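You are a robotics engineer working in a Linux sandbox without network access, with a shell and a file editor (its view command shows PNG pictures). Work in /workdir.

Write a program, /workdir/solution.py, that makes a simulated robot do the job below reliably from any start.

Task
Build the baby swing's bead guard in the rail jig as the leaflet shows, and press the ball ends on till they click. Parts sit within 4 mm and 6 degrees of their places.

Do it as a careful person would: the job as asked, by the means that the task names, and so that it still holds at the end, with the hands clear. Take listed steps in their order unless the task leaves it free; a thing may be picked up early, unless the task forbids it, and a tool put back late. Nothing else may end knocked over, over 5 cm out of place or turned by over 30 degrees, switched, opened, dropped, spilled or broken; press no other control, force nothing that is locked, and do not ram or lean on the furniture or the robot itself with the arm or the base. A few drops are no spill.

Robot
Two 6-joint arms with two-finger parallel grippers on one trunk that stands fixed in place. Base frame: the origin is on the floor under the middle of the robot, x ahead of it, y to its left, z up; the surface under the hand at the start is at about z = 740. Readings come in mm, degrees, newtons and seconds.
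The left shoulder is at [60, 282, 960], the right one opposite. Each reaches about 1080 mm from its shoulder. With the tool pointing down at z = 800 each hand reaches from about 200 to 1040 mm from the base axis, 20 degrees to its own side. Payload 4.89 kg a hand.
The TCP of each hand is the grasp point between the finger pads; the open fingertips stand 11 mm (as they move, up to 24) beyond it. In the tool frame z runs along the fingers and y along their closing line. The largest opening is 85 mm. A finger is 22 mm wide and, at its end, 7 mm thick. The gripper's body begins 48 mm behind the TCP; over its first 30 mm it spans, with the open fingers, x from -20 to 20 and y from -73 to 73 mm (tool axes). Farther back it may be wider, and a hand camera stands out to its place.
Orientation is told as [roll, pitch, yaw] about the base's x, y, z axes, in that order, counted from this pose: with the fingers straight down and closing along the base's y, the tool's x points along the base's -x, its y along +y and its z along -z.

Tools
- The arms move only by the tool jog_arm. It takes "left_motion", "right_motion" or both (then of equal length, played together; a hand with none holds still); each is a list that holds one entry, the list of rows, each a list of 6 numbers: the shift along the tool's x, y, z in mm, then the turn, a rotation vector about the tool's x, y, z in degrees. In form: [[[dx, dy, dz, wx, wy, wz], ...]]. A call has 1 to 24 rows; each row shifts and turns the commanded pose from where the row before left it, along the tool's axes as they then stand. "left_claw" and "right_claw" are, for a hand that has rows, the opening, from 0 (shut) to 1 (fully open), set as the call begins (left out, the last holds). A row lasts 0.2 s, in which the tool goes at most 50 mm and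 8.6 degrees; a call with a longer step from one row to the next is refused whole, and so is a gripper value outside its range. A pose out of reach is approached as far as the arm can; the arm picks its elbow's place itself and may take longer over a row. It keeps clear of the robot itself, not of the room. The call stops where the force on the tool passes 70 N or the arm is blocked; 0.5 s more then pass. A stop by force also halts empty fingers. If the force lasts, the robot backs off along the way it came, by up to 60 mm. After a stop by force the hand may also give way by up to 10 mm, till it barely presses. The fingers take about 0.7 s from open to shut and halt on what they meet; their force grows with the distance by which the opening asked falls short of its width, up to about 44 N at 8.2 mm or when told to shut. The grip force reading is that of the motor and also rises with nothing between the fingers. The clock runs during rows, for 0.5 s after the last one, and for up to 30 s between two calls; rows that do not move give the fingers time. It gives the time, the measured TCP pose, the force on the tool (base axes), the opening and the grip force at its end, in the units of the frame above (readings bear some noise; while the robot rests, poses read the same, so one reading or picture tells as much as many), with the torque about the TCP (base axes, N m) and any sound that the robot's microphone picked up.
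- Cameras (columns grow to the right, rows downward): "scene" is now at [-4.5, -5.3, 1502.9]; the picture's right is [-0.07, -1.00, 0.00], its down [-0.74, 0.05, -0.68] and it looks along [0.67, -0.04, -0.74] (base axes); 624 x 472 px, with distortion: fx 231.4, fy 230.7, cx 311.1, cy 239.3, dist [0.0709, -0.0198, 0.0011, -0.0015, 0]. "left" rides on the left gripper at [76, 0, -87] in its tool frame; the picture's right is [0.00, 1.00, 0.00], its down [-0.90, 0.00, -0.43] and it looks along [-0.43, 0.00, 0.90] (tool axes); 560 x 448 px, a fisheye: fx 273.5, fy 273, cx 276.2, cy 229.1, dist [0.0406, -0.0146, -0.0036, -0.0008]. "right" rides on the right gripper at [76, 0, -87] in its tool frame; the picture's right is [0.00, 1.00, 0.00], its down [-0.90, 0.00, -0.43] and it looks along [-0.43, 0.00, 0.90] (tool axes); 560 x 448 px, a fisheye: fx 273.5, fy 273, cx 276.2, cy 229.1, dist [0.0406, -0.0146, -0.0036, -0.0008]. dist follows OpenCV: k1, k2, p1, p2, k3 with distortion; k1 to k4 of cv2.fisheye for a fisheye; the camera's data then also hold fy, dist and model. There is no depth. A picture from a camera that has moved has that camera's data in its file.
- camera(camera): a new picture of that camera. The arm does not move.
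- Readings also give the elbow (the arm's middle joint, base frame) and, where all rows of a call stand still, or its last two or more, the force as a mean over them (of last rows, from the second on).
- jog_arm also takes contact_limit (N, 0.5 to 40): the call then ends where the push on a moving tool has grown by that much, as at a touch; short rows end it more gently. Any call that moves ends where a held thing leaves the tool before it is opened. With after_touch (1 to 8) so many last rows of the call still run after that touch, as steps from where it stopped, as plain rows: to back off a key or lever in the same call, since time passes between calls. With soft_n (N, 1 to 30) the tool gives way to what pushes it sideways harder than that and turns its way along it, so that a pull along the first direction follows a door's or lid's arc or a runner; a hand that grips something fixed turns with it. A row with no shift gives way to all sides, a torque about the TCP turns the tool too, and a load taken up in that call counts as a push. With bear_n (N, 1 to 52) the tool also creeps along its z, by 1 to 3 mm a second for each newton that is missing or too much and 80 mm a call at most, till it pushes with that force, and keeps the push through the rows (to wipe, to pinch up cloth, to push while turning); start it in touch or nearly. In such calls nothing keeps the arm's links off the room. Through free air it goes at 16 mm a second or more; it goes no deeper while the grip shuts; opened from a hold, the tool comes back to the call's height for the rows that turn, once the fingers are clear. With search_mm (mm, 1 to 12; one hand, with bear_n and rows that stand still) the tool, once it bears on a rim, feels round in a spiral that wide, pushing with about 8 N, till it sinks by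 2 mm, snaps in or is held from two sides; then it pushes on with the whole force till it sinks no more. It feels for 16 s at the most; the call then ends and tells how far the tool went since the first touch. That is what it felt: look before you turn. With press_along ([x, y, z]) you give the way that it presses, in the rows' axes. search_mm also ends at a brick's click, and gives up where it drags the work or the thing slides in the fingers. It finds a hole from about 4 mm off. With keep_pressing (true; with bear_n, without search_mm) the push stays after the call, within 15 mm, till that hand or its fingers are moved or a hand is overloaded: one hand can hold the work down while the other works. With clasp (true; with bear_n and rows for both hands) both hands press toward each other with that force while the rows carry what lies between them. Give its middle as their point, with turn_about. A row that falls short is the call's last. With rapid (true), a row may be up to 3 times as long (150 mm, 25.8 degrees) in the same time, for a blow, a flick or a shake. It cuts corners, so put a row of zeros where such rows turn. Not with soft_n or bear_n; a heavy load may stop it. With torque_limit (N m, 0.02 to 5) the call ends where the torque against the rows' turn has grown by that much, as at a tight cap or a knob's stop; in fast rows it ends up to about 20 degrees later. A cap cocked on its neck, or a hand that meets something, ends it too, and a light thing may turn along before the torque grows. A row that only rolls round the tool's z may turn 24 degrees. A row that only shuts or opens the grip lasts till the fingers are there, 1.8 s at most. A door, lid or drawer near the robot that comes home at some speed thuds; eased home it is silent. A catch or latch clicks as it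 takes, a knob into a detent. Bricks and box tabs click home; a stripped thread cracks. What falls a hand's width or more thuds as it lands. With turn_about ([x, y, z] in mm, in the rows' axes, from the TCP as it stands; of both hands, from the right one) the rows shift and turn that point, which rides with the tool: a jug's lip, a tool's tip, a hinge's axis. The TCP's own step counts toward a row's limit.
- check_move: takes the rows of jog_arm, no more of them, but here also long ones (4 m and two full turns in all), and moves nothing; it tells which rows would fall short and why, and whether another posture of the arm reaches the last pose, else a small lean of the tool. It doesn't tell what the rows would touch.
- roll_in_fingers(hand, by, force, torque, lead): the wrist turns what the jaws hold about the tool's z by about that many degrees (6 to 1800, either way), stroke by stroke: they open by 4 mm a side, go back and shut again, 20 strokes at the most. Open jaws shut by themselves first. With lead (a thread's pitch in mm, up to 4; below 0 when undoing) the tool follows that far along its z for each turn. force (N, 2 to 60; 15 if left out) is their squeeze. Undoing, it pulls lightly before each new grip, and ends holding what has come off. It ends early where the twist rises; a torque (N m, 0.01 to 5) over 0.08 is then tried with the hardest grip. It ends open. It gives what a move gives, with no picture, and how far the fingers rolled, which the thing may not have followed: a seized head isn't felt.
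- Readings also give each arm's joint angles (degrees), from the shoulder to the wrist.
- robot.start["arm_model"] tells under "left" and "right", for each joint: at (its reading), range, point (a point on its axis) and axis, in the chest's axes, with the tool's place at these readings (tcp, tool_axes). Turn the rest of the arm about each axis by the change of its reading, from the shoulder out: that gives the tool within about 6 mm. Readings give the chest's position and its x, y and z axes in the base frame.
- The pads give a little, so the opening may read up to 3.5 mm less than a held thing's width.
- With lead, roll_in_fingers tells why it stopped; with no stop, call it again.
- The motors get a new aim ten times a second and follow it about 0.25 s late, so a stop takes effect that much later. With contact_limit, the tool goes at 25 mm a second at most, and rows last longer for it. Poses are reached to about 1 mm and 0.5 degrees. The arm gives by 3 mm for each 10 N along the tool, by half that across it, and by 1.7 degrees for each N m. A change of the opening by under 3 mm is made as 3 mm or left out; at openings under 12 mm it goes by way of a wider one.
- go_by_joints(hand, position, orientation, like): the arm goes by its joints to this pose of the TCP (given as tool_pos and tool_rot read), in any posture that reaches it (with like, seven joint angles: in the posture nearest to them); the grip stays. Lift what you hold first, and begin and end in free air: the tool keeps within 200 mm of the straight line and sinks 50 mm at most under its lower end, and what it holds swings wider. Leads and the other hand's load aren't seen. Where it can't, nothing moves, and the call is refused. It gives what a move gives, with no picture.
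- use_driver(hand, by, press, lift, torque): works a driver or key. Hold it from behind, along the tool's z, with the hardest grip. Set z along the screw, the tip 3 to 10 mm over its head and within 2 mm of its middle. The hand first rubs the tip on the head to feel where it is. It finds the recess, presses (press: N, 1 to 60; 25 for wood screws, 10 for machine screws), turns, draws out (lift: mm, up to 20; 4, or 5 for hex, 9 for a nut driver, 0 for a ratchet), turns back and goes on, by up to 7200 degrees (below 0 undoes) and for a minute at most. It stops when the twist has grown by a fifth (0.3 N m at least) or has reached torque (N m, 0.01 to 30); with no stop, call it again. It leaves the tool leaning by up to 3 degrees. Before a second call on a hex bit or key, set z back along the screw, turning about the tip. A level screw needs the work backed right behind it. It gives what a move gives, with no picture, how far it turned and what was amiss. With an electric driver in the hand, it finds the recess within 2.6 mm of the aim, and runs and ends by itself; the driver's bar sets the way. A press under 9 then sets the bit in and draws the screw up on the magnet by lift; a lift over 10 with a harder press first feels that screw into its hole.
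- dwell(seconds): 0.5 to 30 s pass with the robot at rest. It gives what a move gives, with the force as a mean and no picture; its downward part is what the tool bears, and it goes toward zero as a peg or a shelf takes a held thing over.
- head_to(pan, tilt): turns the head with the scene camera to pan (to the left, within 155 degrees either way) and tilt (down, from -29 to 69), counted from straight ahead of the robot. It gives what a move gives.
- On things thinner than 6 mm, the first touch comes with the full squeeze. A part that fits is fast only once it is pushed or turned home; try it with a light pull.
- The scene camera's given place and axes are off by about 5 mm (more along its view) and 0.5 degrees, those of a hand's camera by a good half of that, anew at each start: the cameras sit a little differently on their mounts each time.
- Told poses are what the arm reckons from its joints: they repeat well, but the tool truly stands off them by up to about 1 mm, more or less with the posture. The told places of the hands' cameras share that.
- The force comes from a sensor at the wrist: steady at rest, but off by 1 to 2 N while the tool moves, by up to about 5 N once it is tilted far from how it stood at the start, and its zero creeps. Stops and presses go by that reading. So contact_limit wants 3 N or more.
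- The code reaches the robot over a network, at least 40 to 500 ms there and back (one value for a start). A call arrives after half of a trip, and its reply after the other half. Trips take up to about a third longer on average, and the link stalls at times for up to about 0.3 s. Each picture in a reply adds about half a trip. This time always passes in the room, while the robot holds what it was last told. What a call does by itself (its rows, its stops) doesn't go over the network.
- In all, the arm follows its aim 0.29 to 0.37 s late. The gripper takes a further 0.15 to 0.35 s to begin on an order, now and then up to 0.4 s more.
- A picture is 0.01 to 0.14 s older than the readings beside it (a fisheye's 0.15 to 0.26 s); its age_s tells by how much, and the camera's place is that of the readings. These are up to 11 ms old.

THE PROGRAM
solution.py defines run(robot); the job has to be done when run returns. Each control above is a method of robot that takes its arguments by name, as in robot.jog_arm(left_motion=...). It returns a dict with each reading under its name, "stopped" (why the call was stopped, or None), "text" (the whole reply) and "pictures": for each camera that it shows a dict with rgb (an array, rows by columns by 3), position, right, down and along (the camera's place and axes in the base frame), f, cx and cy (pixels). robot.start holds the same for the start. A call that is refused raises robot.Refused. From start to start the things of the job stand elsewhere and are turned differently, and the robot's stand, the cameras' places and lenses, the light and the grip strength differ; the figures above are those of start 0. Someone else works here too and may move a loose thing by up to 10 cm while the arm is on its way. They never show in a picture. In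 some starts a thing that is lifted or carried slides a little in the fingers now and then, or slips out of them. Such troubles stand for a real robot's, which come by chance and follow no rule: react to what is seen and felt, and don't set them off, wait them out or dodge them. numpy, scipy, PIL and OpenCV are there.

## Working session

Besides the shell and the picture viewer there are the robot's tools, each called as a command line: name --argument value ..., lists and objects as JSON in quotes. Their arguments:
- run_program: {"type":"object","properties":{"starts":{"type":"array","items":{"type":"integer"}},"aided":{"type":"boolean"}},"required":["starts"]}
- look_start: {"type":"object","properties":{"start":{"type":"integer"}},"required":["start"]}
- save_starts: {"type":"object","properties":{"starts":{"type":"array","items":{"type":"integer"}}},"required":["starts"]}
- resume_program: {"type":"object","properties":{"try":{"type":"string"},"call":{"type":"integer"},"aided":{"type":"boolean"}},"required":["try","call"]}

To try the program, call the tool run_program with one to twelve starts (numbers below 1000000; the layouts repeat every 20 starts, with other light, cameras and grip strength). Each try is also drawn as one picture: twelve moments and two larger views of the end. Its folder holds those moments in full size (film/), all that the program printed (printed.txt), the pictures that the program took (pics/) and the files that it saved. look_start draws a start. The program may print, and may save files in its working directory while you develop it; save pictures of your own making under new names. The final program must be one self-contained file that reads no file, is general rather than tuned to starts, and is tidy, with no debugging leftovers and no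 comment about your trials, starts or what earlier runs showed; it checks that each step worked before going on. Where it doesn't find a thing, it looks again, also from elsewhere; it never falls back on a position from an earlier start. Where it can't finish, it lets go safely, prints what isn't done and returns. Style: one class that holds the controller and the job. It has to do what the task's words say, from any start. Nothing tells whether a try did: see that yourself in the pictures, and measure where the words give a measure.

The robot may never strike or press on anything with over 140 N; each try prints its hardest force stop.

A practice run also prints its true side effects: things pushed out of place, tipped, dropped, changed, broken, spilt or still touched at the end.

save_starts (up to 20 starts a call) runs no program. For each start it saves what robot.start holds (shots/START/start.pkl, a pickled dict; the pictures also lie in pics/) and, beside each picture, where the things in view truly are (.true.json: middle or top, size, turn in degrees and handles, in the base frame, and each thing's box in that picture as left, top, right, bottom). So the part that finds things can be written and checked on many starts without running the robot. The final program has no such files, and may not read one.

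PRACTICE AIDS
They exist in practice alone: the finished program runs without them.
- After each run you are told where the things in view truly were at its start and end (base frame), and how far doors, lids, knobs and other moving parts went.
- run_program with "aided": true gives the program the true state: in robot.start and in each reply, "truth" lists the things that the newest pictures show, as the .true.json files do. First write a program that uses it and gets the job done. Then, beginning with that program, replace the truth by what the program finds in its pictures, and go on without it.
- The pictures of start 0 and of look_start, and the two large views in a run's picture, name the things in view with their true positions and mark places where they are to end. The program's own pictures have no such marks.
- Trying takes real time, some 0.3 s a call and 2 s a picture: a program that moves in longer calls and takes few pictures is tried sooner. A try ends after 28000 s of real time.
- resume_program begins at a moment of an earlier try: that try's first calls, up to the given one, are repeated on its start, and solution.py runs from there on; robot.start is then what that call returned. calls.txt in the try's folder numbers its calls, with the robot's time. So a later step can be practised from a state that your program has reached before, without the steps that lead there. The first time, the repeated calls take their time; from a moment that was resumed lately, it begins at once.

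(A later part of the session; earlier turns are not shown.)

View /workdir/m2.png

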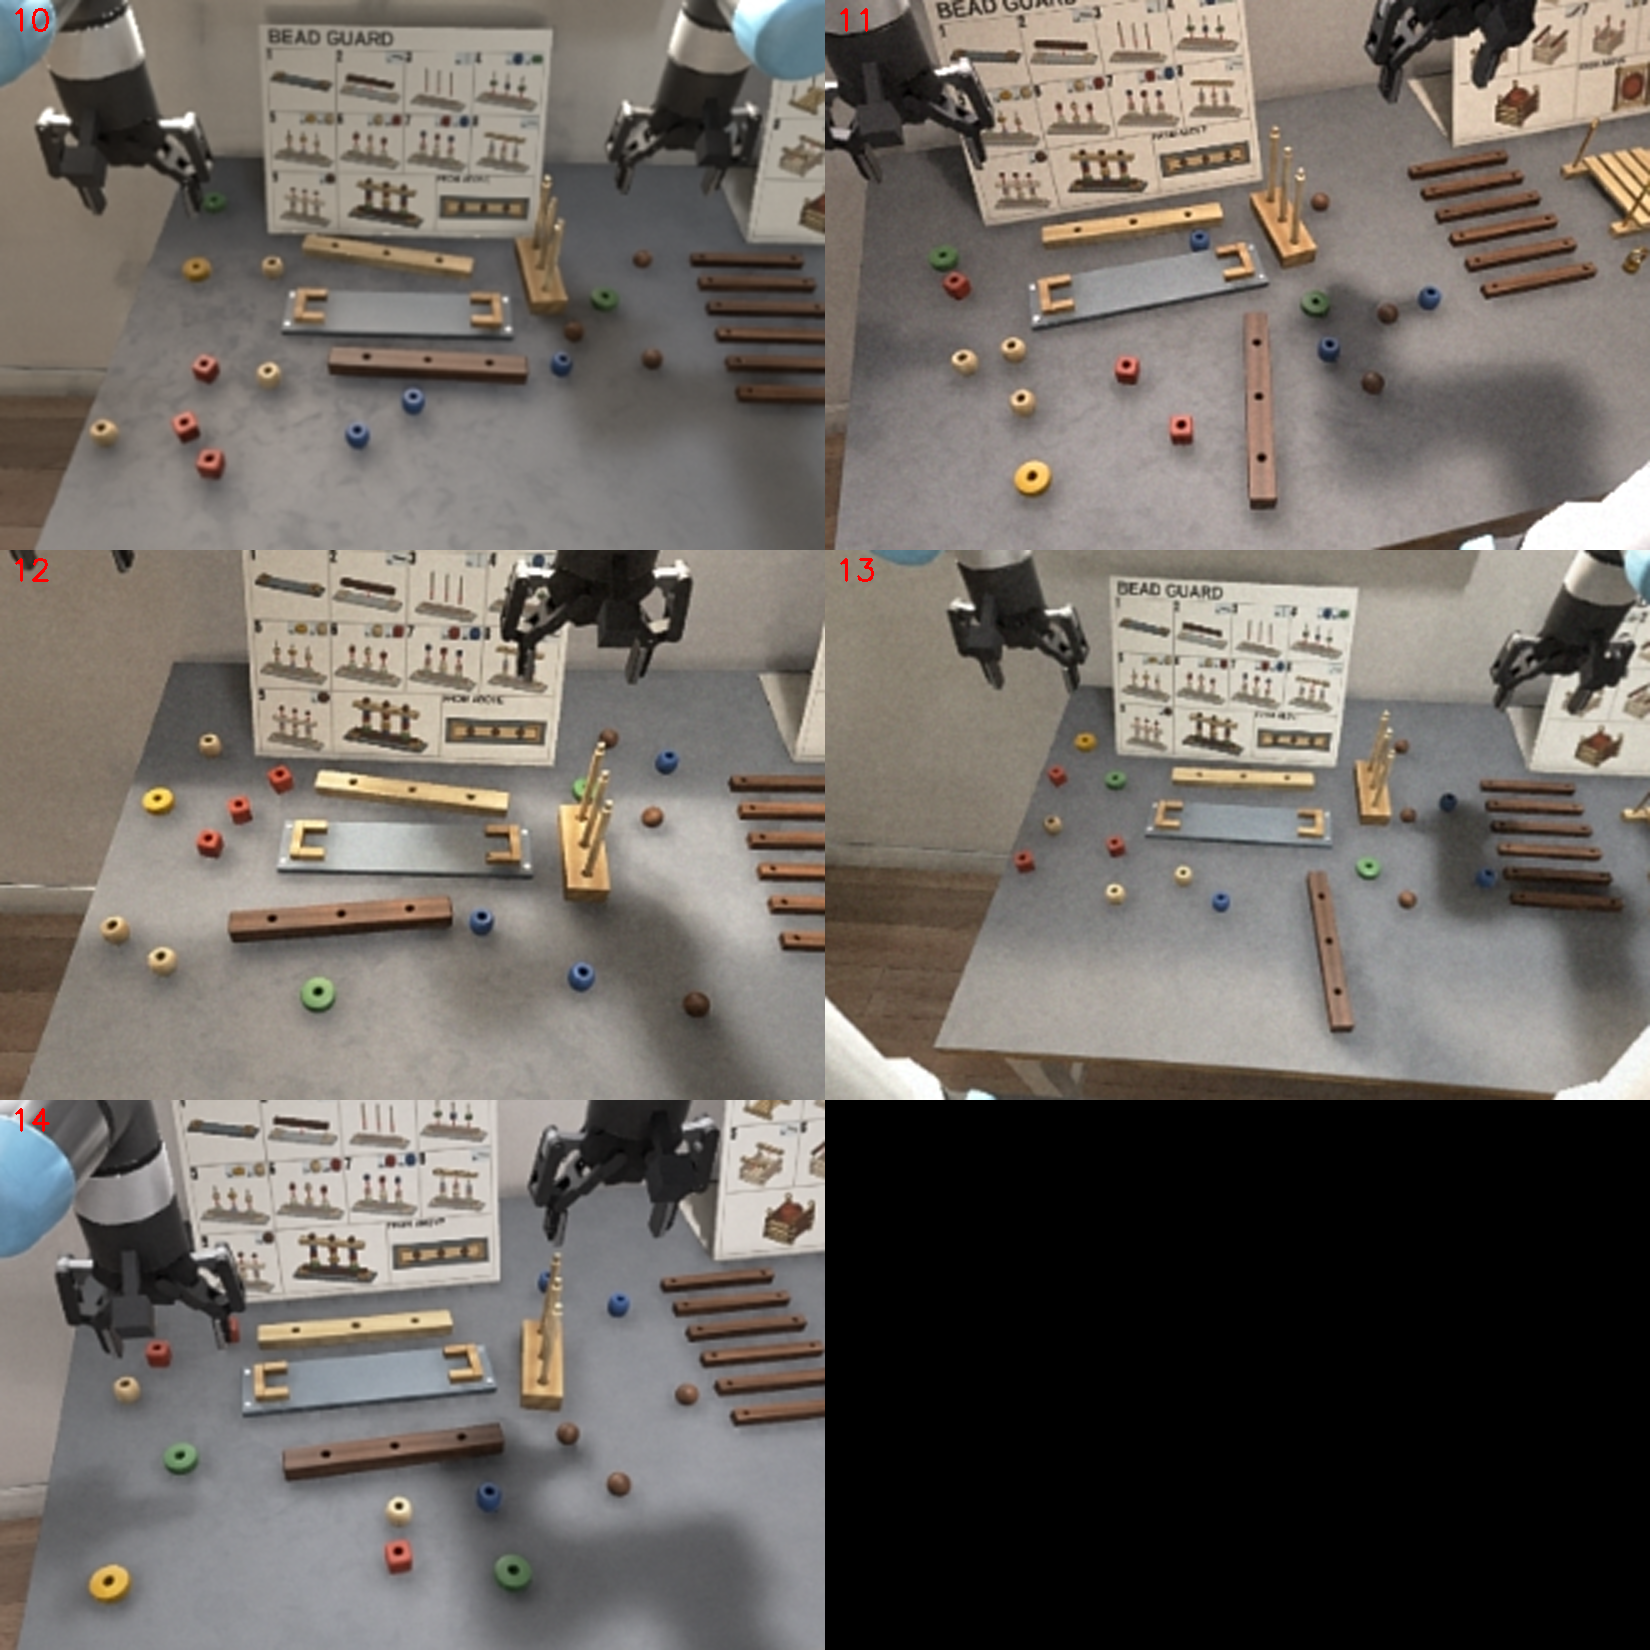

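View /workdir/m3.png

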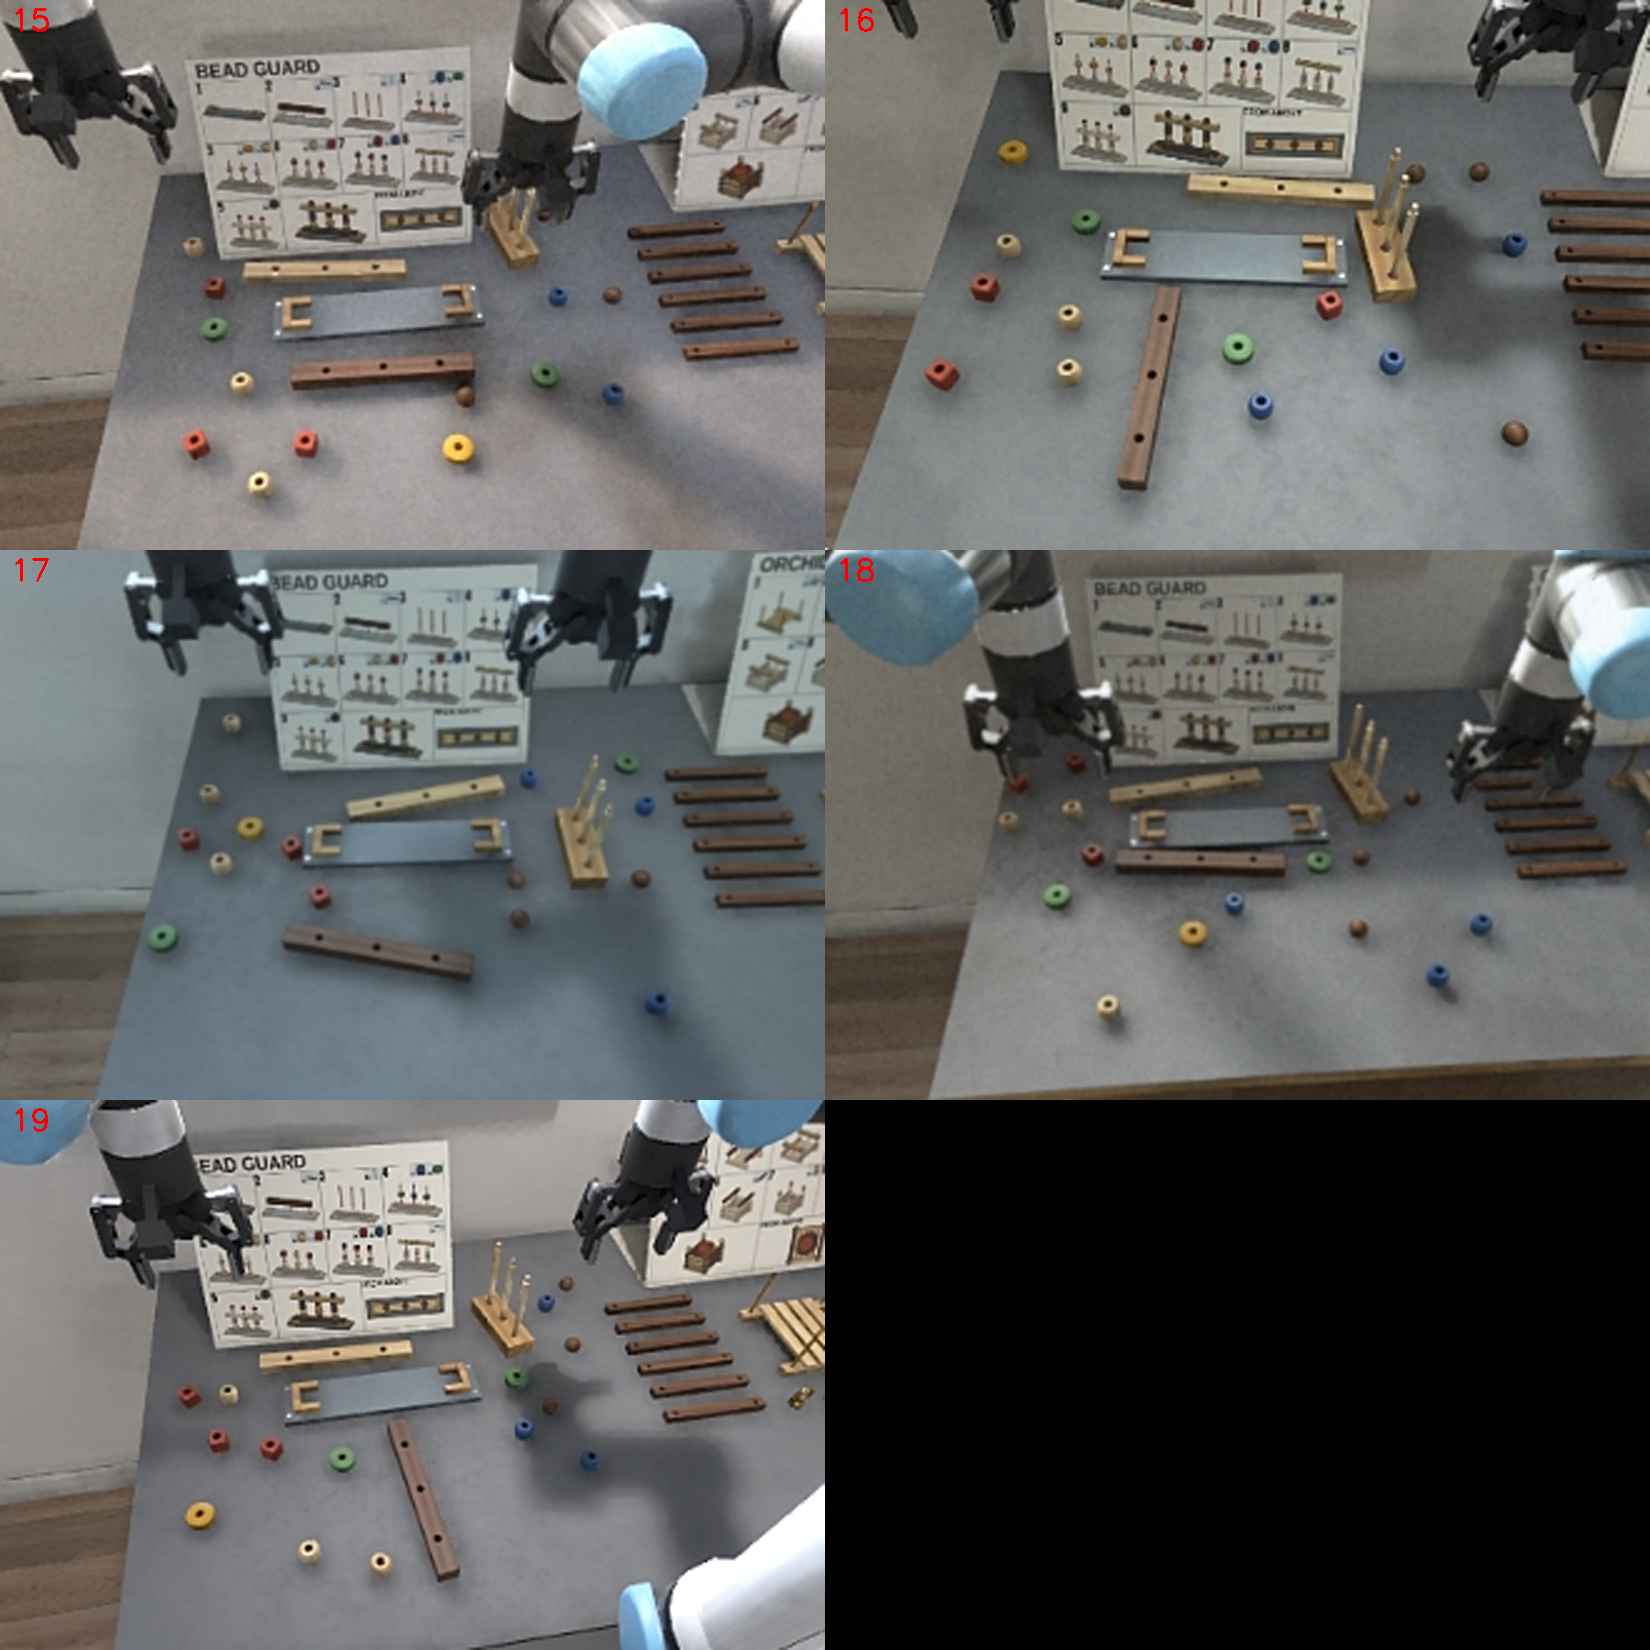

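```bash
cd /workdir; python3 -c "
import json,pickle
names={}
for s in range(20):
    th={}
    for c in ['scene','left','right']:
        for t in json.load(open(f'shots/{s}/pics/000_{c}.true.json'))['things']:
            th[(t['name'],tuple(t['centre']))]=t
    d=pickle.load(open(f'shots/{s}/start.pkl','rb'))
    for k,t in th.items(): names.setdefault(k[0],t)
    print(s,len(th),'L',d['left_tool_pos'],'R',d['right_tool_pos'],'cam',d['pictures']['scene']['position'],d['pictures']['scene']['f'],d['pictures']['left']['f'],d['pictures']['left']['rgb'].shape, d['chest position'])
    print('    ',[(k[0][:5],t['centre'],t['yaw']) for k,t in th.items() if 'rail' in k[0] or 'spind' in k[0]])
for k,v in names.items(): print(v)
"
```

```text
0 16 L [700.2, 286.8, 989.6] R [660.3, -246.3, 1003.2] cam [  -4.5   -5.3 1502.9] 231.4 273.5 (448, 560, 3) [0.0, -0.1, 960.0]
     [('dark ', [673.0, 24.0, 753.0], -93.0), ('pale ', [861.0, -54.0, 750.0], -88.0), ('guard', [700.0, -259.0, 821.0], -99.0), ('guard', [745.0, -266.0, 821.0], -99.0)]
1 16 L [555.2, 298.4, 1000.9] R [593.5, -150.9, 1046.0] cam [ -11.7   18.3 1495.7] 235.9 273.5 (448, 560, 3) [-0.1, -0.0, 959.9]
     [('dark ', [508.0, 94.0, 753.0], -94.0), ('pale ', [676.0, 120.0, 750.0], -92.0), ('guard', [552.0, -128.0, 821.0], -100.0), ('guard', [597.0, -136.0, 821.0], -100.0)]
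2 16 L [552.8, 354.8, 1000.2] R [550.4, -104.6, 986.8] cam [ -10.8    4.5 1494.1] 259.1 273.5 (448, 560, 3) [-0.1, -0.0, 959.9]
     [('dark ', [382.0, 204.0, 753.0], 15.0), ('pale ', [696.0, 14.0, 750.0], -92.0), ('guard', [637.0, -186.0, 821.0], -77.0), ('guard', [681.0, -176.0, 821.0], -77.0)]
3 16 L [633.3, 145.0, 1048.1] R [533.9, -339.1, 1091.9] cam [ -10.2  -10.6 1495.6] 230.8 273.5 (448, 560, 3) [-0.1, 0.1, 960.0]
     [('dark ', [510.0, -130.0, 753.0], 76.0), ('pale ', [706.0, -95.0, 750.0], -84.0), ('guard', [594.0, -338.0, 821.0], -73.0), ('guard', [637.0, -325.0, 821.0], -73.0)]
4 16 L [525.0, 197.3, 1050.0] R [622.9, -209.8, 1022.4] cam [  -5.5    3.8 1501.2] 279.3 273.5 (448, 560, 3) [0.2, 0.1, 960.0]
     [('dark ', [503.0, -173.0, 753.0], -71.0), ('pale ', [803.0, -18.0, 750.0], 105.0), ('guard', [733.0, -189.0, 821.0], -89.0), ('guard', [778.0, -188.0, 821.0], -89.0)]
5 16 L [619.1, 434.1, 1085.6] R [547.9, -119.6, 1070.0] cam [ -10.5   15.  1496.2] 302.7 273.5 (448, 560, 3) [0.2, -0.2, 960.0]
     [('dark ', [530.0, 79.0, 753.0], -89.0), ('pale ', [746.0, 67.0, 750.0], -91.0), ('guard', [647.0, -141.0, 821.0], -107.0), ('guard', [690.0, -154.0, 821.0], -107.0)]
6 16 L [591.4, 272.0, 996.1] R [519.9, -208.8, 1074.0] cam [  -4.6    3.3 1502.7] 299.7 273.5 (448, 560, 3) [0.0, -0.2, 959.8]
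     [('dark ', [669.0, 58.0, 753.0], -91.0), ('pale ', [865.0, 87.0, 750.0], -88.0), ('guard', [733.0, -172.0, 821.0], -87.0), ('guard', [778.0, -169.0, 821.0], -87.0)]
7 16 L [544.9, 130.9, 1080.4] R [547.4, -310.8, 1019.5] cam [  -7.3  -16.8 1501.1] 308.4 273.5 (448, 560, 3) [0.2, 0.0, 960.1]
     [('dark ', [513.0, -151.0, 753.0], -87.0), ('pale ', [708.0, -70.0, 750.0], -101.0), ('guard', [613.0, -338.0, 821.0], -83.0), ('guard', [657.0, -333.0, 821.0], -83.0)]
8 16 L [635.2, 395.0, 1020.1] R [551.4, -99.8, 1006.7] cam [ -11.7    5.8 1493.2] 290.4 273.5 (448, 560, 3) [0.2, 0.0, 960.0]
     [('dark ', [513.0, -17.0, 753.0], -86.0), ('pale ', [695.0, 7.0, 750.0], -107.0), ('guard', [523.0, -212.0, 821.0], -84.0), ('guard', [568.0, -208.0, 821.0], -84.0)]
9 16 L [690.4, 238.7, 996.9] R [700.3, -387.1, 985.7] cam [  -4.1   -3.4 1503.4] 260.2 273.5 (448, 560, 3) [0.0, -0.1, 960.1]
     [('dark ', [642.0, -86.0, 753.0], -70.0), ('pale ', [847.0, 32.0, 750.0], 103.0), ('guard', [760.0, -242.0, 821.0], -98.0), ('guard', [805.0, -248.0, 821.0], -98.0)]
10 16 L [563.7, 272.4, 1045.9] R [674.6, -270.5, 1000.1] cam [  -4.7    2.6 1502.4] 292.1 273.5 (448, 560, 3) [0.2, 0.1, 959.9]
     [('dark ', [603.0, -12.0, 753.0], 88.0), ('pale ', [815.0, 51.0, 750.0], -101.0), ('guard', [736.0, -179.0, 821.0], -85.0), ('guard', [780.0, -175.0, 821.0], -85.0)]
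11 16 L [596.7, 127.8, 1036.9] R [533.9, -357.4, 1087.8] cam [ -10.7  -18.3 1496.9] 287.6 273.5 (448, 560, 3) [0.2, -0.1, 960.0]
     [('dark ', [427.0, -164.0, 753.0], -14.0), ('pale ', [764.0, -69.0, 750.0], -93.0), ('guard', [661.0, -280.0, 821.0], -85.0), ('guard', [706.0, -276.0, 821.0], -85.0)]
12 16 L [679.0, 352.4, 1087.6] R [546.4, -126.4, 1071.3] cam [  -9.5    2.6 1495.6] 301.3 273.5 (448, 560, 3) [0.2, -0.0, 959.9]
     [('dark ', [485.0, 102.0, 753.0], 97.0), ('pale ', [693.0, 25.0, 750.0], -98.0), ('guard', [551.0, -191.0, 821.0], -92.0), ('guard', [595.0, -192.0, 821.0], -92.0)]
13 16 L [588.0, 288.4, 1062.5] R [648.6, -358.1, 1019.1] cam [ -10.7    5.  1494.4] 229.7 273.5 (448, 560, 3) [0.0, -0.0, 960.0]
     [('dark ', [415.0, -115.0, 753.0], -173.0), ('pale ', [757.0, 30.0, 750.0], -89.0), ('guard', [693.0, -204.0, 821.0], -89.0), ('guard', [738.0, -203.0, 821.0], -89.0)]
14 16 L [548.0, 122.1, 986.9] R [554.2, -273.3, 1066.3] cam [  -7.9  -11.  1498.9] 319.6 273.5 (448, 560, 3) [0.1, -0.2, 959.9]
     [('dark ', [573.0, -87.0, 753.0], -88.0), ('pale ', [790.0, -63.0, 750.0], -91.0), ('guard', [647.0, -283.0, 821.0], -104.0), ('guard', [691.0, -294.0, 821.0], -104.0)]
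15 16 L [575.3, 246.8, 1078.1] R [526.0, -193.4, 994.3] cam [  -9.2   -7.7 1496.5] 249.6 273.5 (448, 560, 3) [0.0, 0.1, 960.1]
     [('dark ', [486.0, -19.0, 753.0], -91.0), ('pale ', [691.0, 58.0, 750.0], -94.0), ('guard', [697.0, -260.0, 821.0], -79.0), ('guard', [741.0, -252.0, 821.0], -79.0)]
16 16 L [624.1, 291.9, 1056.9] R [613.0, -280.1, 1011.9] cam [ -12.5    3.  1491.9] 289.1 273.5 (448, 560, 3) [-0.2, 0.1, 959.9]
     [('dark ', [407.0, 106.0, 753.0], 176.0), ('pale ', [721.0, -43.0, 750.0], -92.0), ('guard', [563.0, -184.0, 821.0], -82.0), ('guard', [608.0, -178.0, 821.0], -82.0)]
17 16 L [593.2, 180.2, 1078.2] R [527.8, -188.4, 1089.5] cam [ -10.2   -3.3 1494.8] 244.7 273.5 (448, 560, 3) [0.0, -0.2, 960.0]
     [('dark ', [406.0, 28.0, 753.0], -103.0), ('pale ', [689.0, -54.0, 750.0], -78.0), ('guard', [530.0, -281.0, 821.0], -90.0), ('guard', [575.0, -281.0, 821.0], -90.0)]
18 16 L [546.0, 127.1, 1051.8] R [552.1, -371.9, 985.9] cam [  -5.8   -5.9 1501.1] 261.5 273.5 (448, 560, 3) [-0.0, 0.1, 960.0]
     [('dark ', [668.0, -22.0, 753.0], -95.0), ('pale ', [848.0, -5.0, 750.0], -81.0), ('guard', [775.0, -305.0, 821.0], -77.0), ('guard', [818.0, -295.0, 821.0], -77.0)]
19 16 L [542.7, 139.9, 1066.2] R [544.8, -376.3, 1031.4] cam [ -11.   -11.6 1494.9] 234.0 273.5 (448, 560, 3) [-0.2, 0.0, 959.9]
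     [('dark ', [399.0, -96.0, 753.0], -173.0), ('pale ', [689.0, -5.0, 750.0], -92.0), ('guard', [673.0, -314.0, 821.0], -76.0), ('guard', [716.0, -303.0, 821.0], -76.0)]
{'name': 'dark bottom rail', 'centre': [673.0, 24.0, 753.0], 'size': [260.0, 30.0, 26.0], 'yaw': -93.0, 'tilt': 0, 'foot_top_z': [740.0, 766.0], 'box': [379, 161, 523, 205]}
{'name': 'green disc bead', 'centre': [661.0, -177.0, 748.0], 'size': [39.0, 39.0, 16.0], 'yaw': 57.0, 'tilt': 0, 'foot_top_z': [740.0, 756.0], 'box': [315, 151, 347, 183]}
{'name': 'blue barrel bead', 'centre': [637.0, -304.0, 753.0], 'size': [29.0, 29.0, 26.0], 'yaw': -110.0, 'tilt': 0, 'foot_top_z': [740.0, 766.0], 'box': [217, 137, 242, 163]}
{'name': 'plain barrel bead', 'centre': [753.0, 257.0, 753.0], 'size': [29.0, 29.0, 26.0], 'yaw': 1.0, 'tilt': 0, 'foot_top_z': [740.0, 766.0], 'box': [529, 224, 544, 240]}
{'name': 'yellow disc bead', 'centre': [607.0, 173.0, 748.0], 'size': [39.0, 39.0, 16.0], 'yaw': 5.0, 'tilt': 0, 'foot_top_z': [740.0, 756.0], 'box': [518, 137, 540, 166]}
{'name': 'red cube bead', 'centre': [854.0, 127.0, 753.0], 'size': [26.0, 26.0, 26.0], 'yaw': 47.0, 'tilt': 0, 'foot_top_z': [740.0, 766.0], 'box': [466, 269, 488, 293]}
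{'name': 'pale top rail', 'centre': [861.0, -54.0, 750.0], 'size': [260.0, 30.0, 20.0], 'yaw': -88.0, 'tilt': 0, 'foot_top_z': [740.0, 760.0], 'box': [315, 274, 460, 307]}
{'name': 'guard spindle', 'centre': [700.0, -259.0, 821.0], 'size': [10.0, 10.0, 147.0], 'yaw': -99.0, 'tilt': 0, 'foot_top_z': [748.0, 895.0], 'box': [256, 197, 270, 257]}
```

```bash
mkdir -p /workdir/dev; cd /workdir; cat > dev/base.py <<'EOF'
import numpy as np, cv2, pickle
from scipy.spatial.transform import Rotation as Rot
R0=np.diag([-1.,1,-1])
def rmat(rpy): return Rot.from_euler('xyz',rpy,degrees=True).as_matrix()@R0
class B:
    def __init__(s,robot):
        s.r=robot; s.st=robot.start; s.n=0
    def pose(s,h): return np.array(s.st[h+'_tool_pos'],float), rmat(s.st[h+'_tool_rot'])
    def rows(s,p,R,p1,R1,step=45,ang=8,nmin=1):
        rv=Rot.from_matrix(R.T@R1).as_rotvec(degrees=True)
        n=max(nmin,int(np.ceil(np.linalg.norm(p1-p)/step)),int(np.ceil(np.linalg.norm(rv)/ang)))
        out=[]; dR=Rot.from_rotvec(rv/n,degrees=True).as_matrix()
        for i in range(n):
            out.append([*map(float,R.T@(p1-p)/n),*map(float,rv/n)]); R=R@dR
        return out
    def jog(s,h,rows,claw=None,**kw):
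        a={h+'_motion':[rows]}
        if claw is not None: a[h+'_claw']=claw
        s.st=s.r.jog_arm(**a,**kw); return s.st
    def move(s,h,p1,rpy=(0,0,0),claw=None,step=45,**kw):
        p,R=s.pose(h); rows=s.rows(p,R,np.array(p1,float),rmat(rpy),step=step)
        for i in range(0,len(rows),24): s.jog(h,rows[i:i+24],claw,**kw)
        s.show(h,'move %s'%(np.round(p1,1),))
    def show(s,h,tag=''):
        t=s.st
        print(tag,'| t',t['t'],t[h+'_tool_pos'],t[h+'_tool_rot'],'F',t[h+'_ft_force'],'M',t[h+'_moment'],'gap',t[h+'_finger_gap'],t[h+'_finger_force'],'stop',t['stopped'],{k:v for k,v in t.items() if 'sound' in k})
    def pic(s,c,name=None):
        o=s.r.camera(camera=c); p=o['pictures'][c]
        s.n+=1
        pickle.dump({'pic':p,'st':{k:v for k,v in o.items() if k!='pictures'}},open('%s.pkl'%(name or 'p%02d'%s.n),'wb'))
        return p
EOF
cat dev/base.py > solution.py; cat >> solution.py <<'EOF'
def run(robot):
    b=B(robot)
    print(robot.start.get('truth'))
    b.move('right',[640,-150,1050])
    print(b.st['text']); print([k for k in b.st], list(b.st['pictures']))
    b.pic('right')
    b.move('left',[640,350,1100])
    for i,(y,z) in enumerate([(60,1000),(-80,1000),(60,920),(-80,920),(-10,960)]):
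        b.move('right',[830,y,z],(0,-45,0))
        b.pic('right')
    b.move('right',[700,0,1000])
    b.pic('right')
    b.move('right',[760,-120,860])
    b.pic('right')
    b.move('right',[760,-120,960])
    b.move('right',[720,-262,930])
    b.pic('right')
    o=robot.camera(camera='scene'); print(o['text'])
EOF
```

```text
(no output)
```

run_program --starts '[0]' --aided true

```text
start 0: the program ran to its end; ended at 20 s after 21 calls; force stops 0; side effects: none; picture: runs/003_start0/film.png
truly, at the start (base frame, mm): dark bottom rail middle [673.0, 24.0, 753.0], turned -93.0 degrees; green disc bead middle [661.0, -177.0, 748.0], turned 57.0 degrees; blue barrel bead middle [637.0, -304.0, 753.0], turned -110.0 degrees; green disc bead middle [476.0, 209.0, 748.0], turned 24.0 degrees; plain barrel bead middle [753.0, 257.0, 753.0], turned 1.0 degrees; yellow disc bead middle [607.0, 173.0, 748.0], turned 5.0 degrees; plain barrel bead middle [593.0, 86.0, 753.0], turned 28.0 degrees; red cube bead middle [854.0, 127.0, 753.0], turned 47.0 degrees; plain barrel bead middle [780.0, 208.0, 753.0], turned 65.0 degrees; red cube bead middle [883.0, 245.0, 753.0], turned 68.0 degrees; blue barrel bead middle [612.0, 15.0, 753.0], turned -100.0 degrees; red cube bead middle [689.0, 200.0, 753.0], turned 93.0 degrees; blue barrel bead middle [552.0, -268.0, 753.0], turned 64.0 degrees; pale top rail middle [861.0, -54.0, 750.0], turned -88.0 degrees; guard spindle middle [700.0, -259.0, 821.0], turned -99.0 degrees; guard spindle middle [745.0, -266.0, 821.0], turned -99.0 degrees
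truly, at the end (base frame, mm): dark bottom rail middle [673.0, 24.0, 753.0], turned -93.0 degrees; green disc bead middle [661.0, -177.0, 748.0], turned 57.0 degrees; blue barrel bead middle [637.0, -304.0, 753.0], turned -110.0 degrees; green disc bead middle [476.0, 209.0, 748.0], turned 24.0 degrees; plain barrel bead middle [753.0, 257.0, 753.0], turned 1.0 degrees; yellow disc bead middle [607.0, 173.0, 748.0], turned 5.0 degrees; plain barrel bead middle [593.0, 86.0, 753.0], turned 28.0 degrees; red cube bead middle [854.0, 127.0, 753.0], turned 47.0 degrees; plain barrel bead middle [780.0, 208.0, 753.0], turned 65.0 degrees; red cube bead middle [883.0, 245.0, 753.0], turned 68.0 degrees; blue barrel bead middle [612.0, 15.0, 753.0], turned -100.0 degrees; red cube bead middle [689.0, 200.0, 753.0], turned 93.0 degrees; blue barrel bead middle [552.0, -268.0, 753.0], turned 64.0 degrees; pale top rail middle [861.0, -54.0, 750.0], turned -88.0 degrees; guard spindle middle [700.0, -259.0, 821.0], turned -99.0 degrees; guard spindle middle [745.0, -266.0, 821.0], turned -99.0 degrees
_force: [0.2, 0.2, -0.1]
left_moment: [-0.03, 0.02, -0.01]
left_finger_gap: 85.1
left_finger_force: 0.1
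left_joint angles: [-0.1, 23.1, 0.0, 84.7, 107.8, 90.0, -0.1]
left_elbow: [225.8, 413.0, 1351.0]
right_tool_pos: [640.1, -149.6, 1049.5]
right_tool_rot: [-0.2, 0.0, 0.0]
right_ft_force: [-0.5, -0.4, -0.1]
right_moment: [0.07, -0.11, 0.02]
right_finger_gap: 85.1
right_finger_force: 0.0
right_joint angles: [13.0, 19.3, 0.0, 81.0, 100.2, 90.2, 13.0]
right_elbow: [194.9, -382.0, 1361.2]
right joints allow a turn about the tool's z of: [160.0, -180.0]
chest position: [0.1, -0.1, 960.0]
chest axes: [[1.0, 0.0, -0.0001], [0.0, 1.0, 0.0], [0.0001, 0.0, 1.0]]
head pan, tilt: [-3.8, 47.5]
['stopped', 'text', 't', 'left_tool_pos', 'left_tool_rot', 'left_ft_force', 'left_moment', 'left_finger_gap', 'left_finger_force', 'left_joint angles', 'left_elbow', 'right_tool_pos', 'right_tool_rot', 'right_ft_force', 'right_moment', 'right_finger_gap', 'right_finger_force', 'right_joint angles', 'right_elbow', "right joints allow a turn about the tool's z of", 'chest position', 'chest axes', 'head pan, tilt', 'truth', 'pictures'] []
move [ 640  350 1100] | t 2.9 [639.7, 349.6, 1100.2] [-0.1, -0.2, 0.0] F [0.8, 0.0, 0.2] M [0.02, 0.13, 0.01] gap 85.1 0.0 stop None {}
move [ 830   60 1000] | t 5.9 [830.5, 59.5, 1000.3] [-0.2, -44.8, 0.2] F [0.2, -0.8, 0.9] M [0.06, 0.16, 0.09] gap 85.1 0.2 stop None {}
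move [ 830  -80 1000] | t 7.6 [829.6, -80.7, 999.8] [0.1, -45.1, -0.1] F [0.3, -0.8, 1.6] M [0.06, 0.22, 0.07] gap 85.1 0.0 stop None {}
move [830  60 920] | t 9.3 [830.1, 60.8, 920.3] [0.0, -45.1, -0.3] F [0.3, -1.4, 1.5] M [0.13, 0.23, 0.16] gap 85.1 0.1 stop None {}
move [830 -80 920] | t 11.8 [830.1, -79.0, 919.1] [0.2, -44.8, 0.2] F [0.2, -1.3, 0.9] M [0.11, 0.18, 0.16] gap 85.1 0.0 stop None {}
move [830 -10 960] | t 13.1 [830.0, -9.7, 959.9] [0.0, -45.2, -0.2] F [0.0, -1.4, 0.9] M [0.11, 0.14, 0.14] gap 85.1 0.0 stop None {}
move [ 700    0 1000] | t 15.2 [700.4, -0.7, 999.6] [-0.1, -0.2, 0.2] F [-0.2, 0.1, -0.7] M [-0.01, -0.02, 0.02] gap 85.1 0.1 stop None {}
move [ 760 -120  860] | t 17.0 [759.2, -120.3, 860.1] [0.0, 0.2, -0.2] F [0.3, 0.3, 1.1] M [-0.05, 0.05, 0.02] gap 85.1 0.1 stop None {}
move [ 760 -120  960] | t 18.5 [759.5, -119.6, 959.8] [0.0, -0.1, 0.3] F [0.2, -0.1, 0.3] M [0.02, 0.03, -0.02] gap 85.1 0.0 stop None {}
move [ 720 -262  930] | t 20.0 [720.0, -262.1, 930.7] [0.1, -0.2, -0.2] F [-0.6, 0.5, 0.2] M [-0.04, -0.08, 0.0] gap 85.1 0.0 stop None {}
taken
```

```bash
cd /workdir; ls -R runs/003_start0; head -30 runs/003_start0/calls.txt | cut -c1-200; head -c 1200 runs/003_start0/printed.txt
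```

```text
runs/003_start0:
calls.txt
film
film.png
p01.pkl
p02.pkl
p03.pkl
p04.pkl
p05.pkl
p06.pkl
p07.pkl
p08.pkl
p09.pkl
pics
printed.txt
solution.py

runs/003_start0/film:
00_0s.png
01_0s.png
02_6s.png
03_6s.png
04_12s.png
05_12s.png
06_17s.png
07_17s.png
08_20s.png
09_20s.png
10_20s.png
11_20s.png

runs/003_start0/pics:
000_left.json
000_left.png
000_right.json
000_right.png
000_scene.json
000_scene.png
002_right.json
002_right.png
006_right.json
006_right.png
008_right.json
008_right.png
010_right.json
010_right.png
013_right.json
013_right.png
015_right.json
015_right.png
017_right.json
017_right.png
020_right.json
020_right.png
023_right.json
023_right.png
024_scene.json
024_scene.png
1 1.3 s jog_arm
2 1.4 s camera
3 2.9 s jog_arm
4 5.9 s jog_arm
5 6.0 s camera
6 7.6 s jog_arm
7 7.7 s camera
8 9.3 s jog_arm
9 9.4 s camera
10 11.8 s jog_arm
11 11.9 s camera
12 13.1 s jog_arm
13 13.2 s camera
14 15.2 s jog_arm
15 15.3 s camera
16 17.0 s jog_arm
17 17.1 s camera
18 18.5 s jog_arm
19 20.0 s jog_arm
20 20.1 s camera
21 20.3 s camera
[{'name': 'dark bottom rail', 'centre': [673.0, 24.0, 753.0], 'size': [260.0, 30.0, 26.0], 'yaw': -93.0, 'tilt': 0, 'foot_top_z': [740.0, 766.0]}, {'name': 'green disc bead', 'centre': [661.0, -177.0, 748.0], 'size': [39.0, 39.0, 16.0], 'yaw': 57.0, 'tilt': 0, 'foot_top_z': [740.0, 756.0]}, {'name': 'blue barrel bead', 'centre': [637.0, -304.0, 753.0], 'size': [29.0, 29.0, 26.0], 'yaw': -110.0, 'tilt': 0, 'foot_top_z': [740.0, 766.0]}, {'name': 'green disc bead', 'centre': [476.0, 209.0, 748.0], 'size': [39.0, 39.0, 16.0], 'yaw': 24.0, 'tilt': 0, 'foot_top_z': [740.0, 756.0]}, {'name': 'plain barrel bead', 'centre': [753.0, 257.0, 753.0], 'size': [29.0, 29.0, 26.0], 'yaw': 1.0, 'tilt': 0, 'foot_top_z': [740.0, 766.0]}, {'name': 'yellow disc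 bead', 'centre': [607.0, 173.0, 748.0], 'size': [39.0, 39.0, 16.0], 'yaw': 5.0, 'tilt': 0, 'foot_top_z': [740.0, 756.0]}, {'name': 'plain barrel bead', 'centre': [593.0, 86.0, 753.0], 'size': [29.0, 29.0, 26.0], 'yaw': 28.0, 'tilt': 0, 'foot_top_z': [740.0, 766.0]}, {'name': 'red cube bead', 'centre': [854.0, 127.0, 753.0], 'size': [26.0, 26.0, 26.0], 'yaw': 47.0, 'tilt': 0, 'foot_top_z': [740.0, 766.0]}, {'name': 'plain barrel bead', 'centre': 
```

```bash
cd /workdir; cat > dev/cam.py <<'EOF'
import numpy as np, cv2, json, pickle
def load(path):
    p=json.load(open(path+'.json')); p={k:(np.array(v) if isinstance(v,list) else v) for k,v in p.items()}
    p['rgb']=cv2.imread(path+'.png')[:,:,::-1].copy(); return p
def project(p,P):
    d=np.asarray(P,float)-p['position']
    x,y,z=d@p['right'],d@p['down'],d@p['along']; k=p['dist']
    if p['model']=='fisheye':
        r=np.hypot(x,y)+1e-9; t=np.arctan2(r,z); t2=t*t
        s=t*(1+t2*(k[0]+t2*(k[1]+t2*(k[2]+t2*k[3]))))/r
        u,v=x*s,y*s
    else:
        x,y=x/z,y/z; r2=x*x+y*y; s=1+r2*(k[0]+r2*(k[1]+r2*k[4]))
        u=x*s+2*k[2]*x*y+k[3]*(r2+2*x*x); v=y*s+k[2]*(r2+2*y*y)+2*k[3]*x*y
    return np.stack([u*p['f']+p['cx'],v*p['fy']+p['cy']],-1)
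def ray(p,uv):
    uv=np.asarray(uv,float); K=np.array([[p['f'],0,p['cx']],[0,p['fy'],p['cy']],[0,0,1]])
    q=uv.reshape(-1,1,2)
    n=cv2.fisheye.undistortPoints(q,K,np.array(p['dist'],float)) if p['model']=='fisheye' else cv2.undistortPoints(q,K,np.array(p['dist'],float))
    n=n.reshape(uv.shape)
    d=n[...,:1]*p['right']+n[...,1:]*p['down']+p['along']
    return d/np.linalg.norm(d,axis=-1,keepdims=True)
def onz(p,uv,z):
    d=ray(p,uv); return p['position']+d*((z-p['position'][2])/d[...,2])[...,None]
def persp(p,f=700,w=1400,h=1000,dv=0):
    u,v=np.meshgrid(np.arange(w)-w/2,np.arange(h)-h/2+dv)
    P=p['position']-u[...,None]*p['right']-v[...,None]*p['down']+f*p['along']
    m=project(p,P).astype(np.float32)
    return cv2.remap(p['rgb'],m[...,0],m[...,1],cv2.INTER_CUBIC)
def ortho(p,c,z,hx,hy,res):
    xs=c[0]+hx-np.arange(int(2*hx/res))*res; ys=c[1]+hy-np.arange(int(2*hy/res))*res
    X,Y=np.meshgrid(xs,ys,indexing='ij')
    m=project(p,np.stack([X,Y,np.full_like(X,z)],-1)).astype(np.float32)
    return cv2.remap(p['rgb'],m[...,0],m[...,1],cv2.INTER_CUBIC)
def save(n,im): cv2.imwrite(n,np.ascontiguousarray(im[:,:,::-1]))
EOF
python3 -c "
import sys; sys.path.insert(0,'dev')
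from cam import *
ims=[load('runs/003_start0/pics/%03d_right'%i)['rgb'][::-1,::-1] for i in (6,8,10,13)]
save('v.png',cv2.resize(np.vstack([np.hstack(ims[:2]),np.hstack(ims[2:])]),None,fx=1.7,fy=1.7,interpolation=cv2.INTER_CUBIC))
"
```

```text
(no output)
```

View /workdir/v.png

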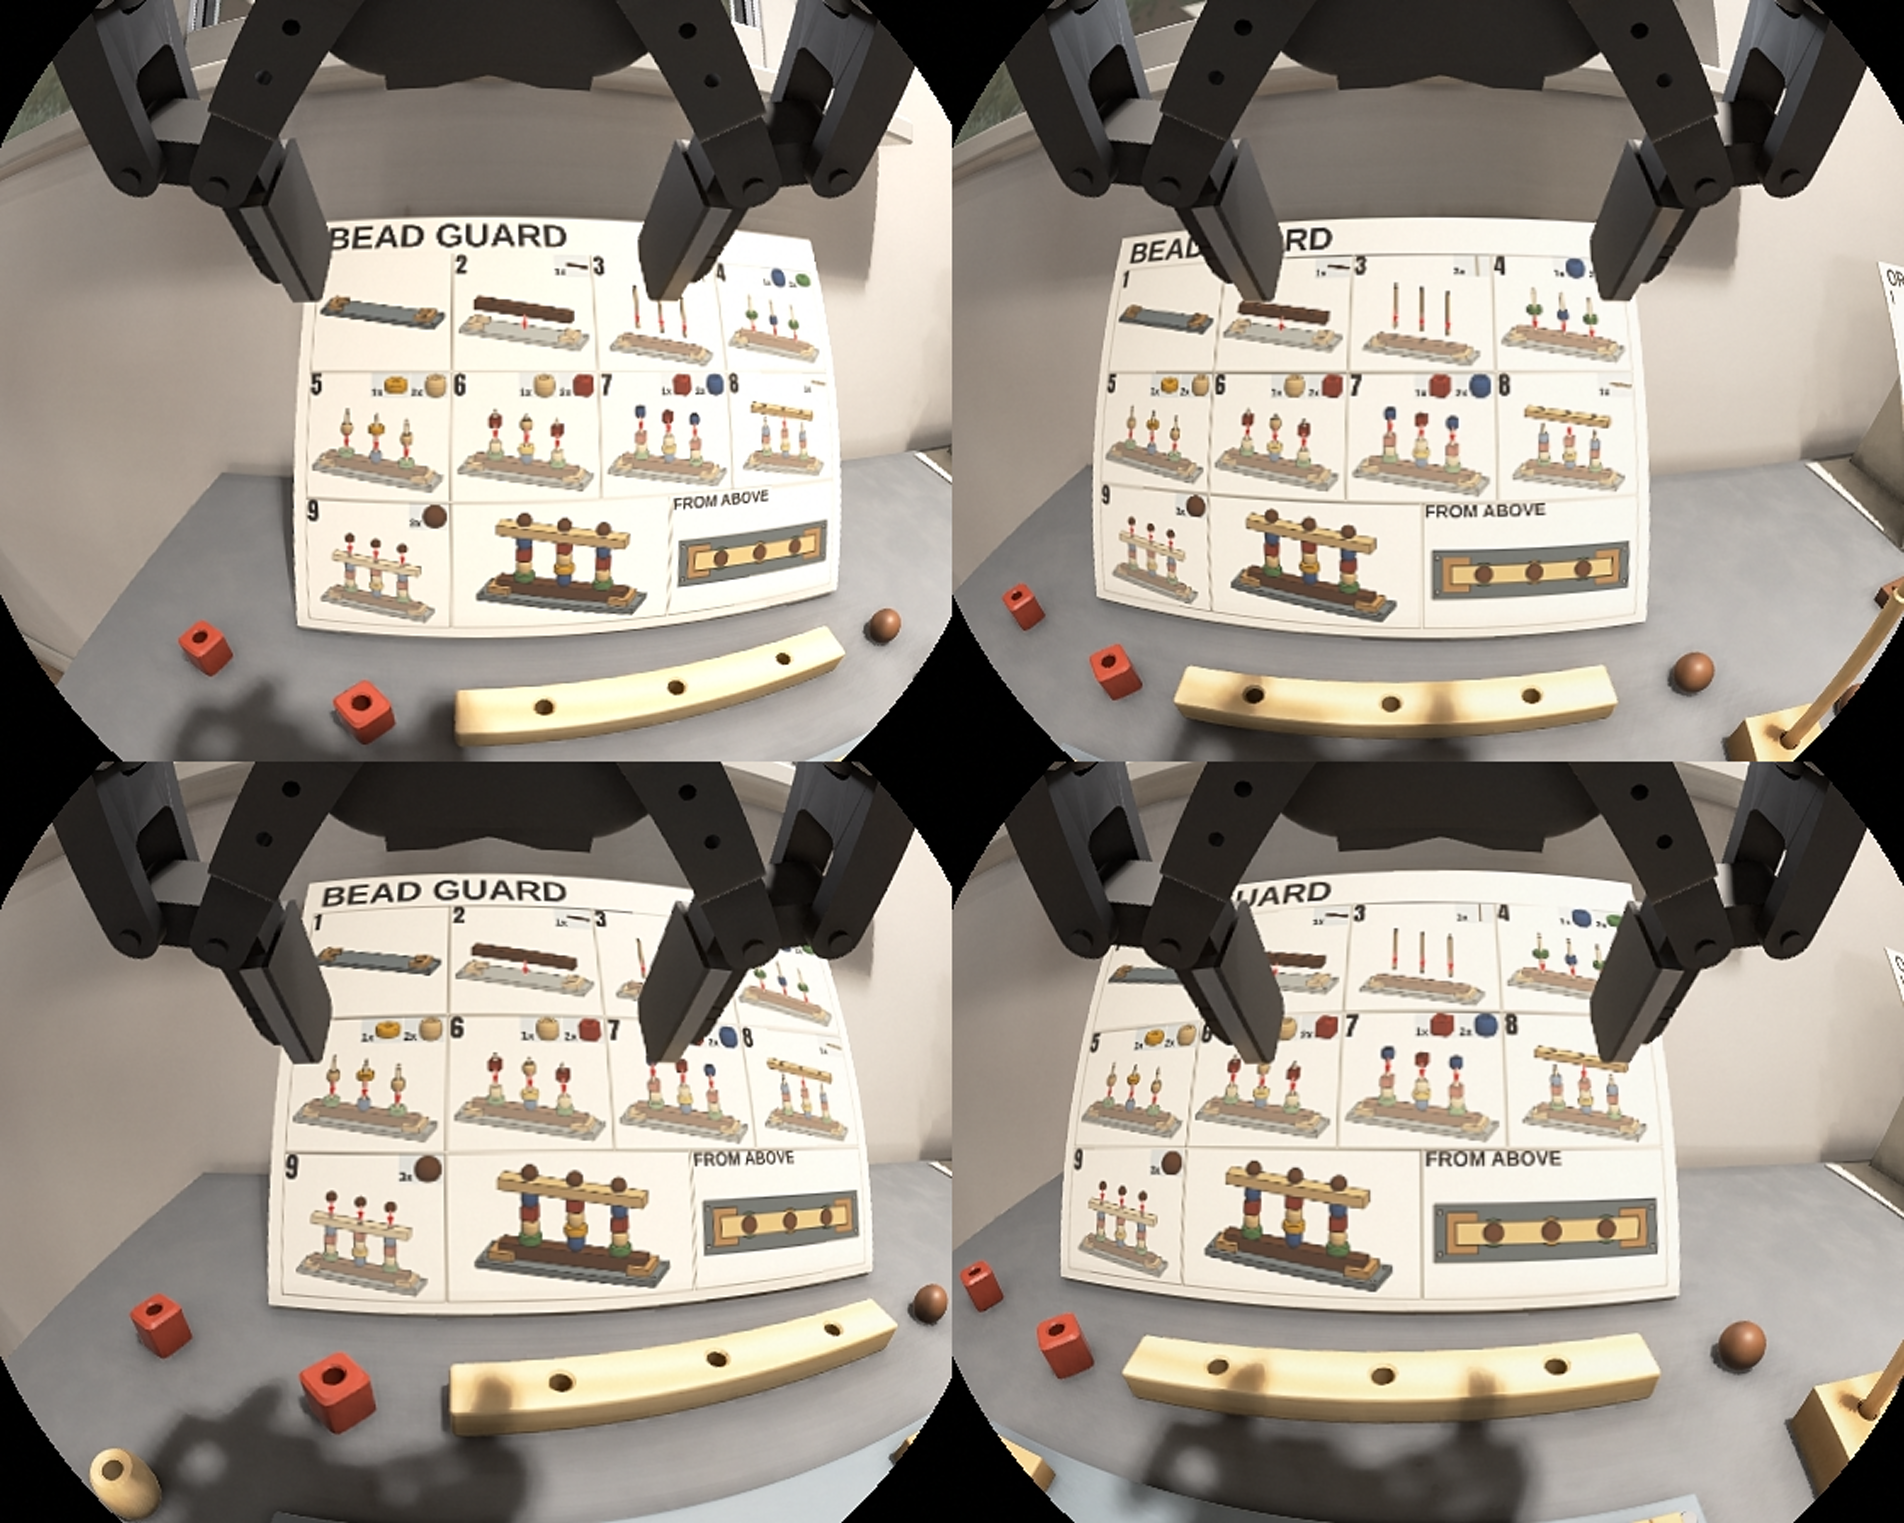

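```bash
cd /workdir; python3 -c "
import sys; sys.path.insert(0,'dev')
from cam import *
a=load('runs/003_start0/pics/015_right')['rgb'][::-1,::-1]
a=cv2.resize(a[200:330,170:420],None,fx=6,fy=6,interpolation=cv2.INTER_CUBIC)
ims=[load('runs/003_start0/pics/%03d_right'%i)['rgb'][::-1,::-1] for i in (20,23)]
b=cv2.resize(np.hstack(ims),(1800,720),interpolation=cv2.INTER_CUBIC)
a=np.hstack([a,np.zeros((a.shape[0],300,3),np.uint8)])
save('v.png',np.vstack([a,b]))
"
```

```text
(no output)
```

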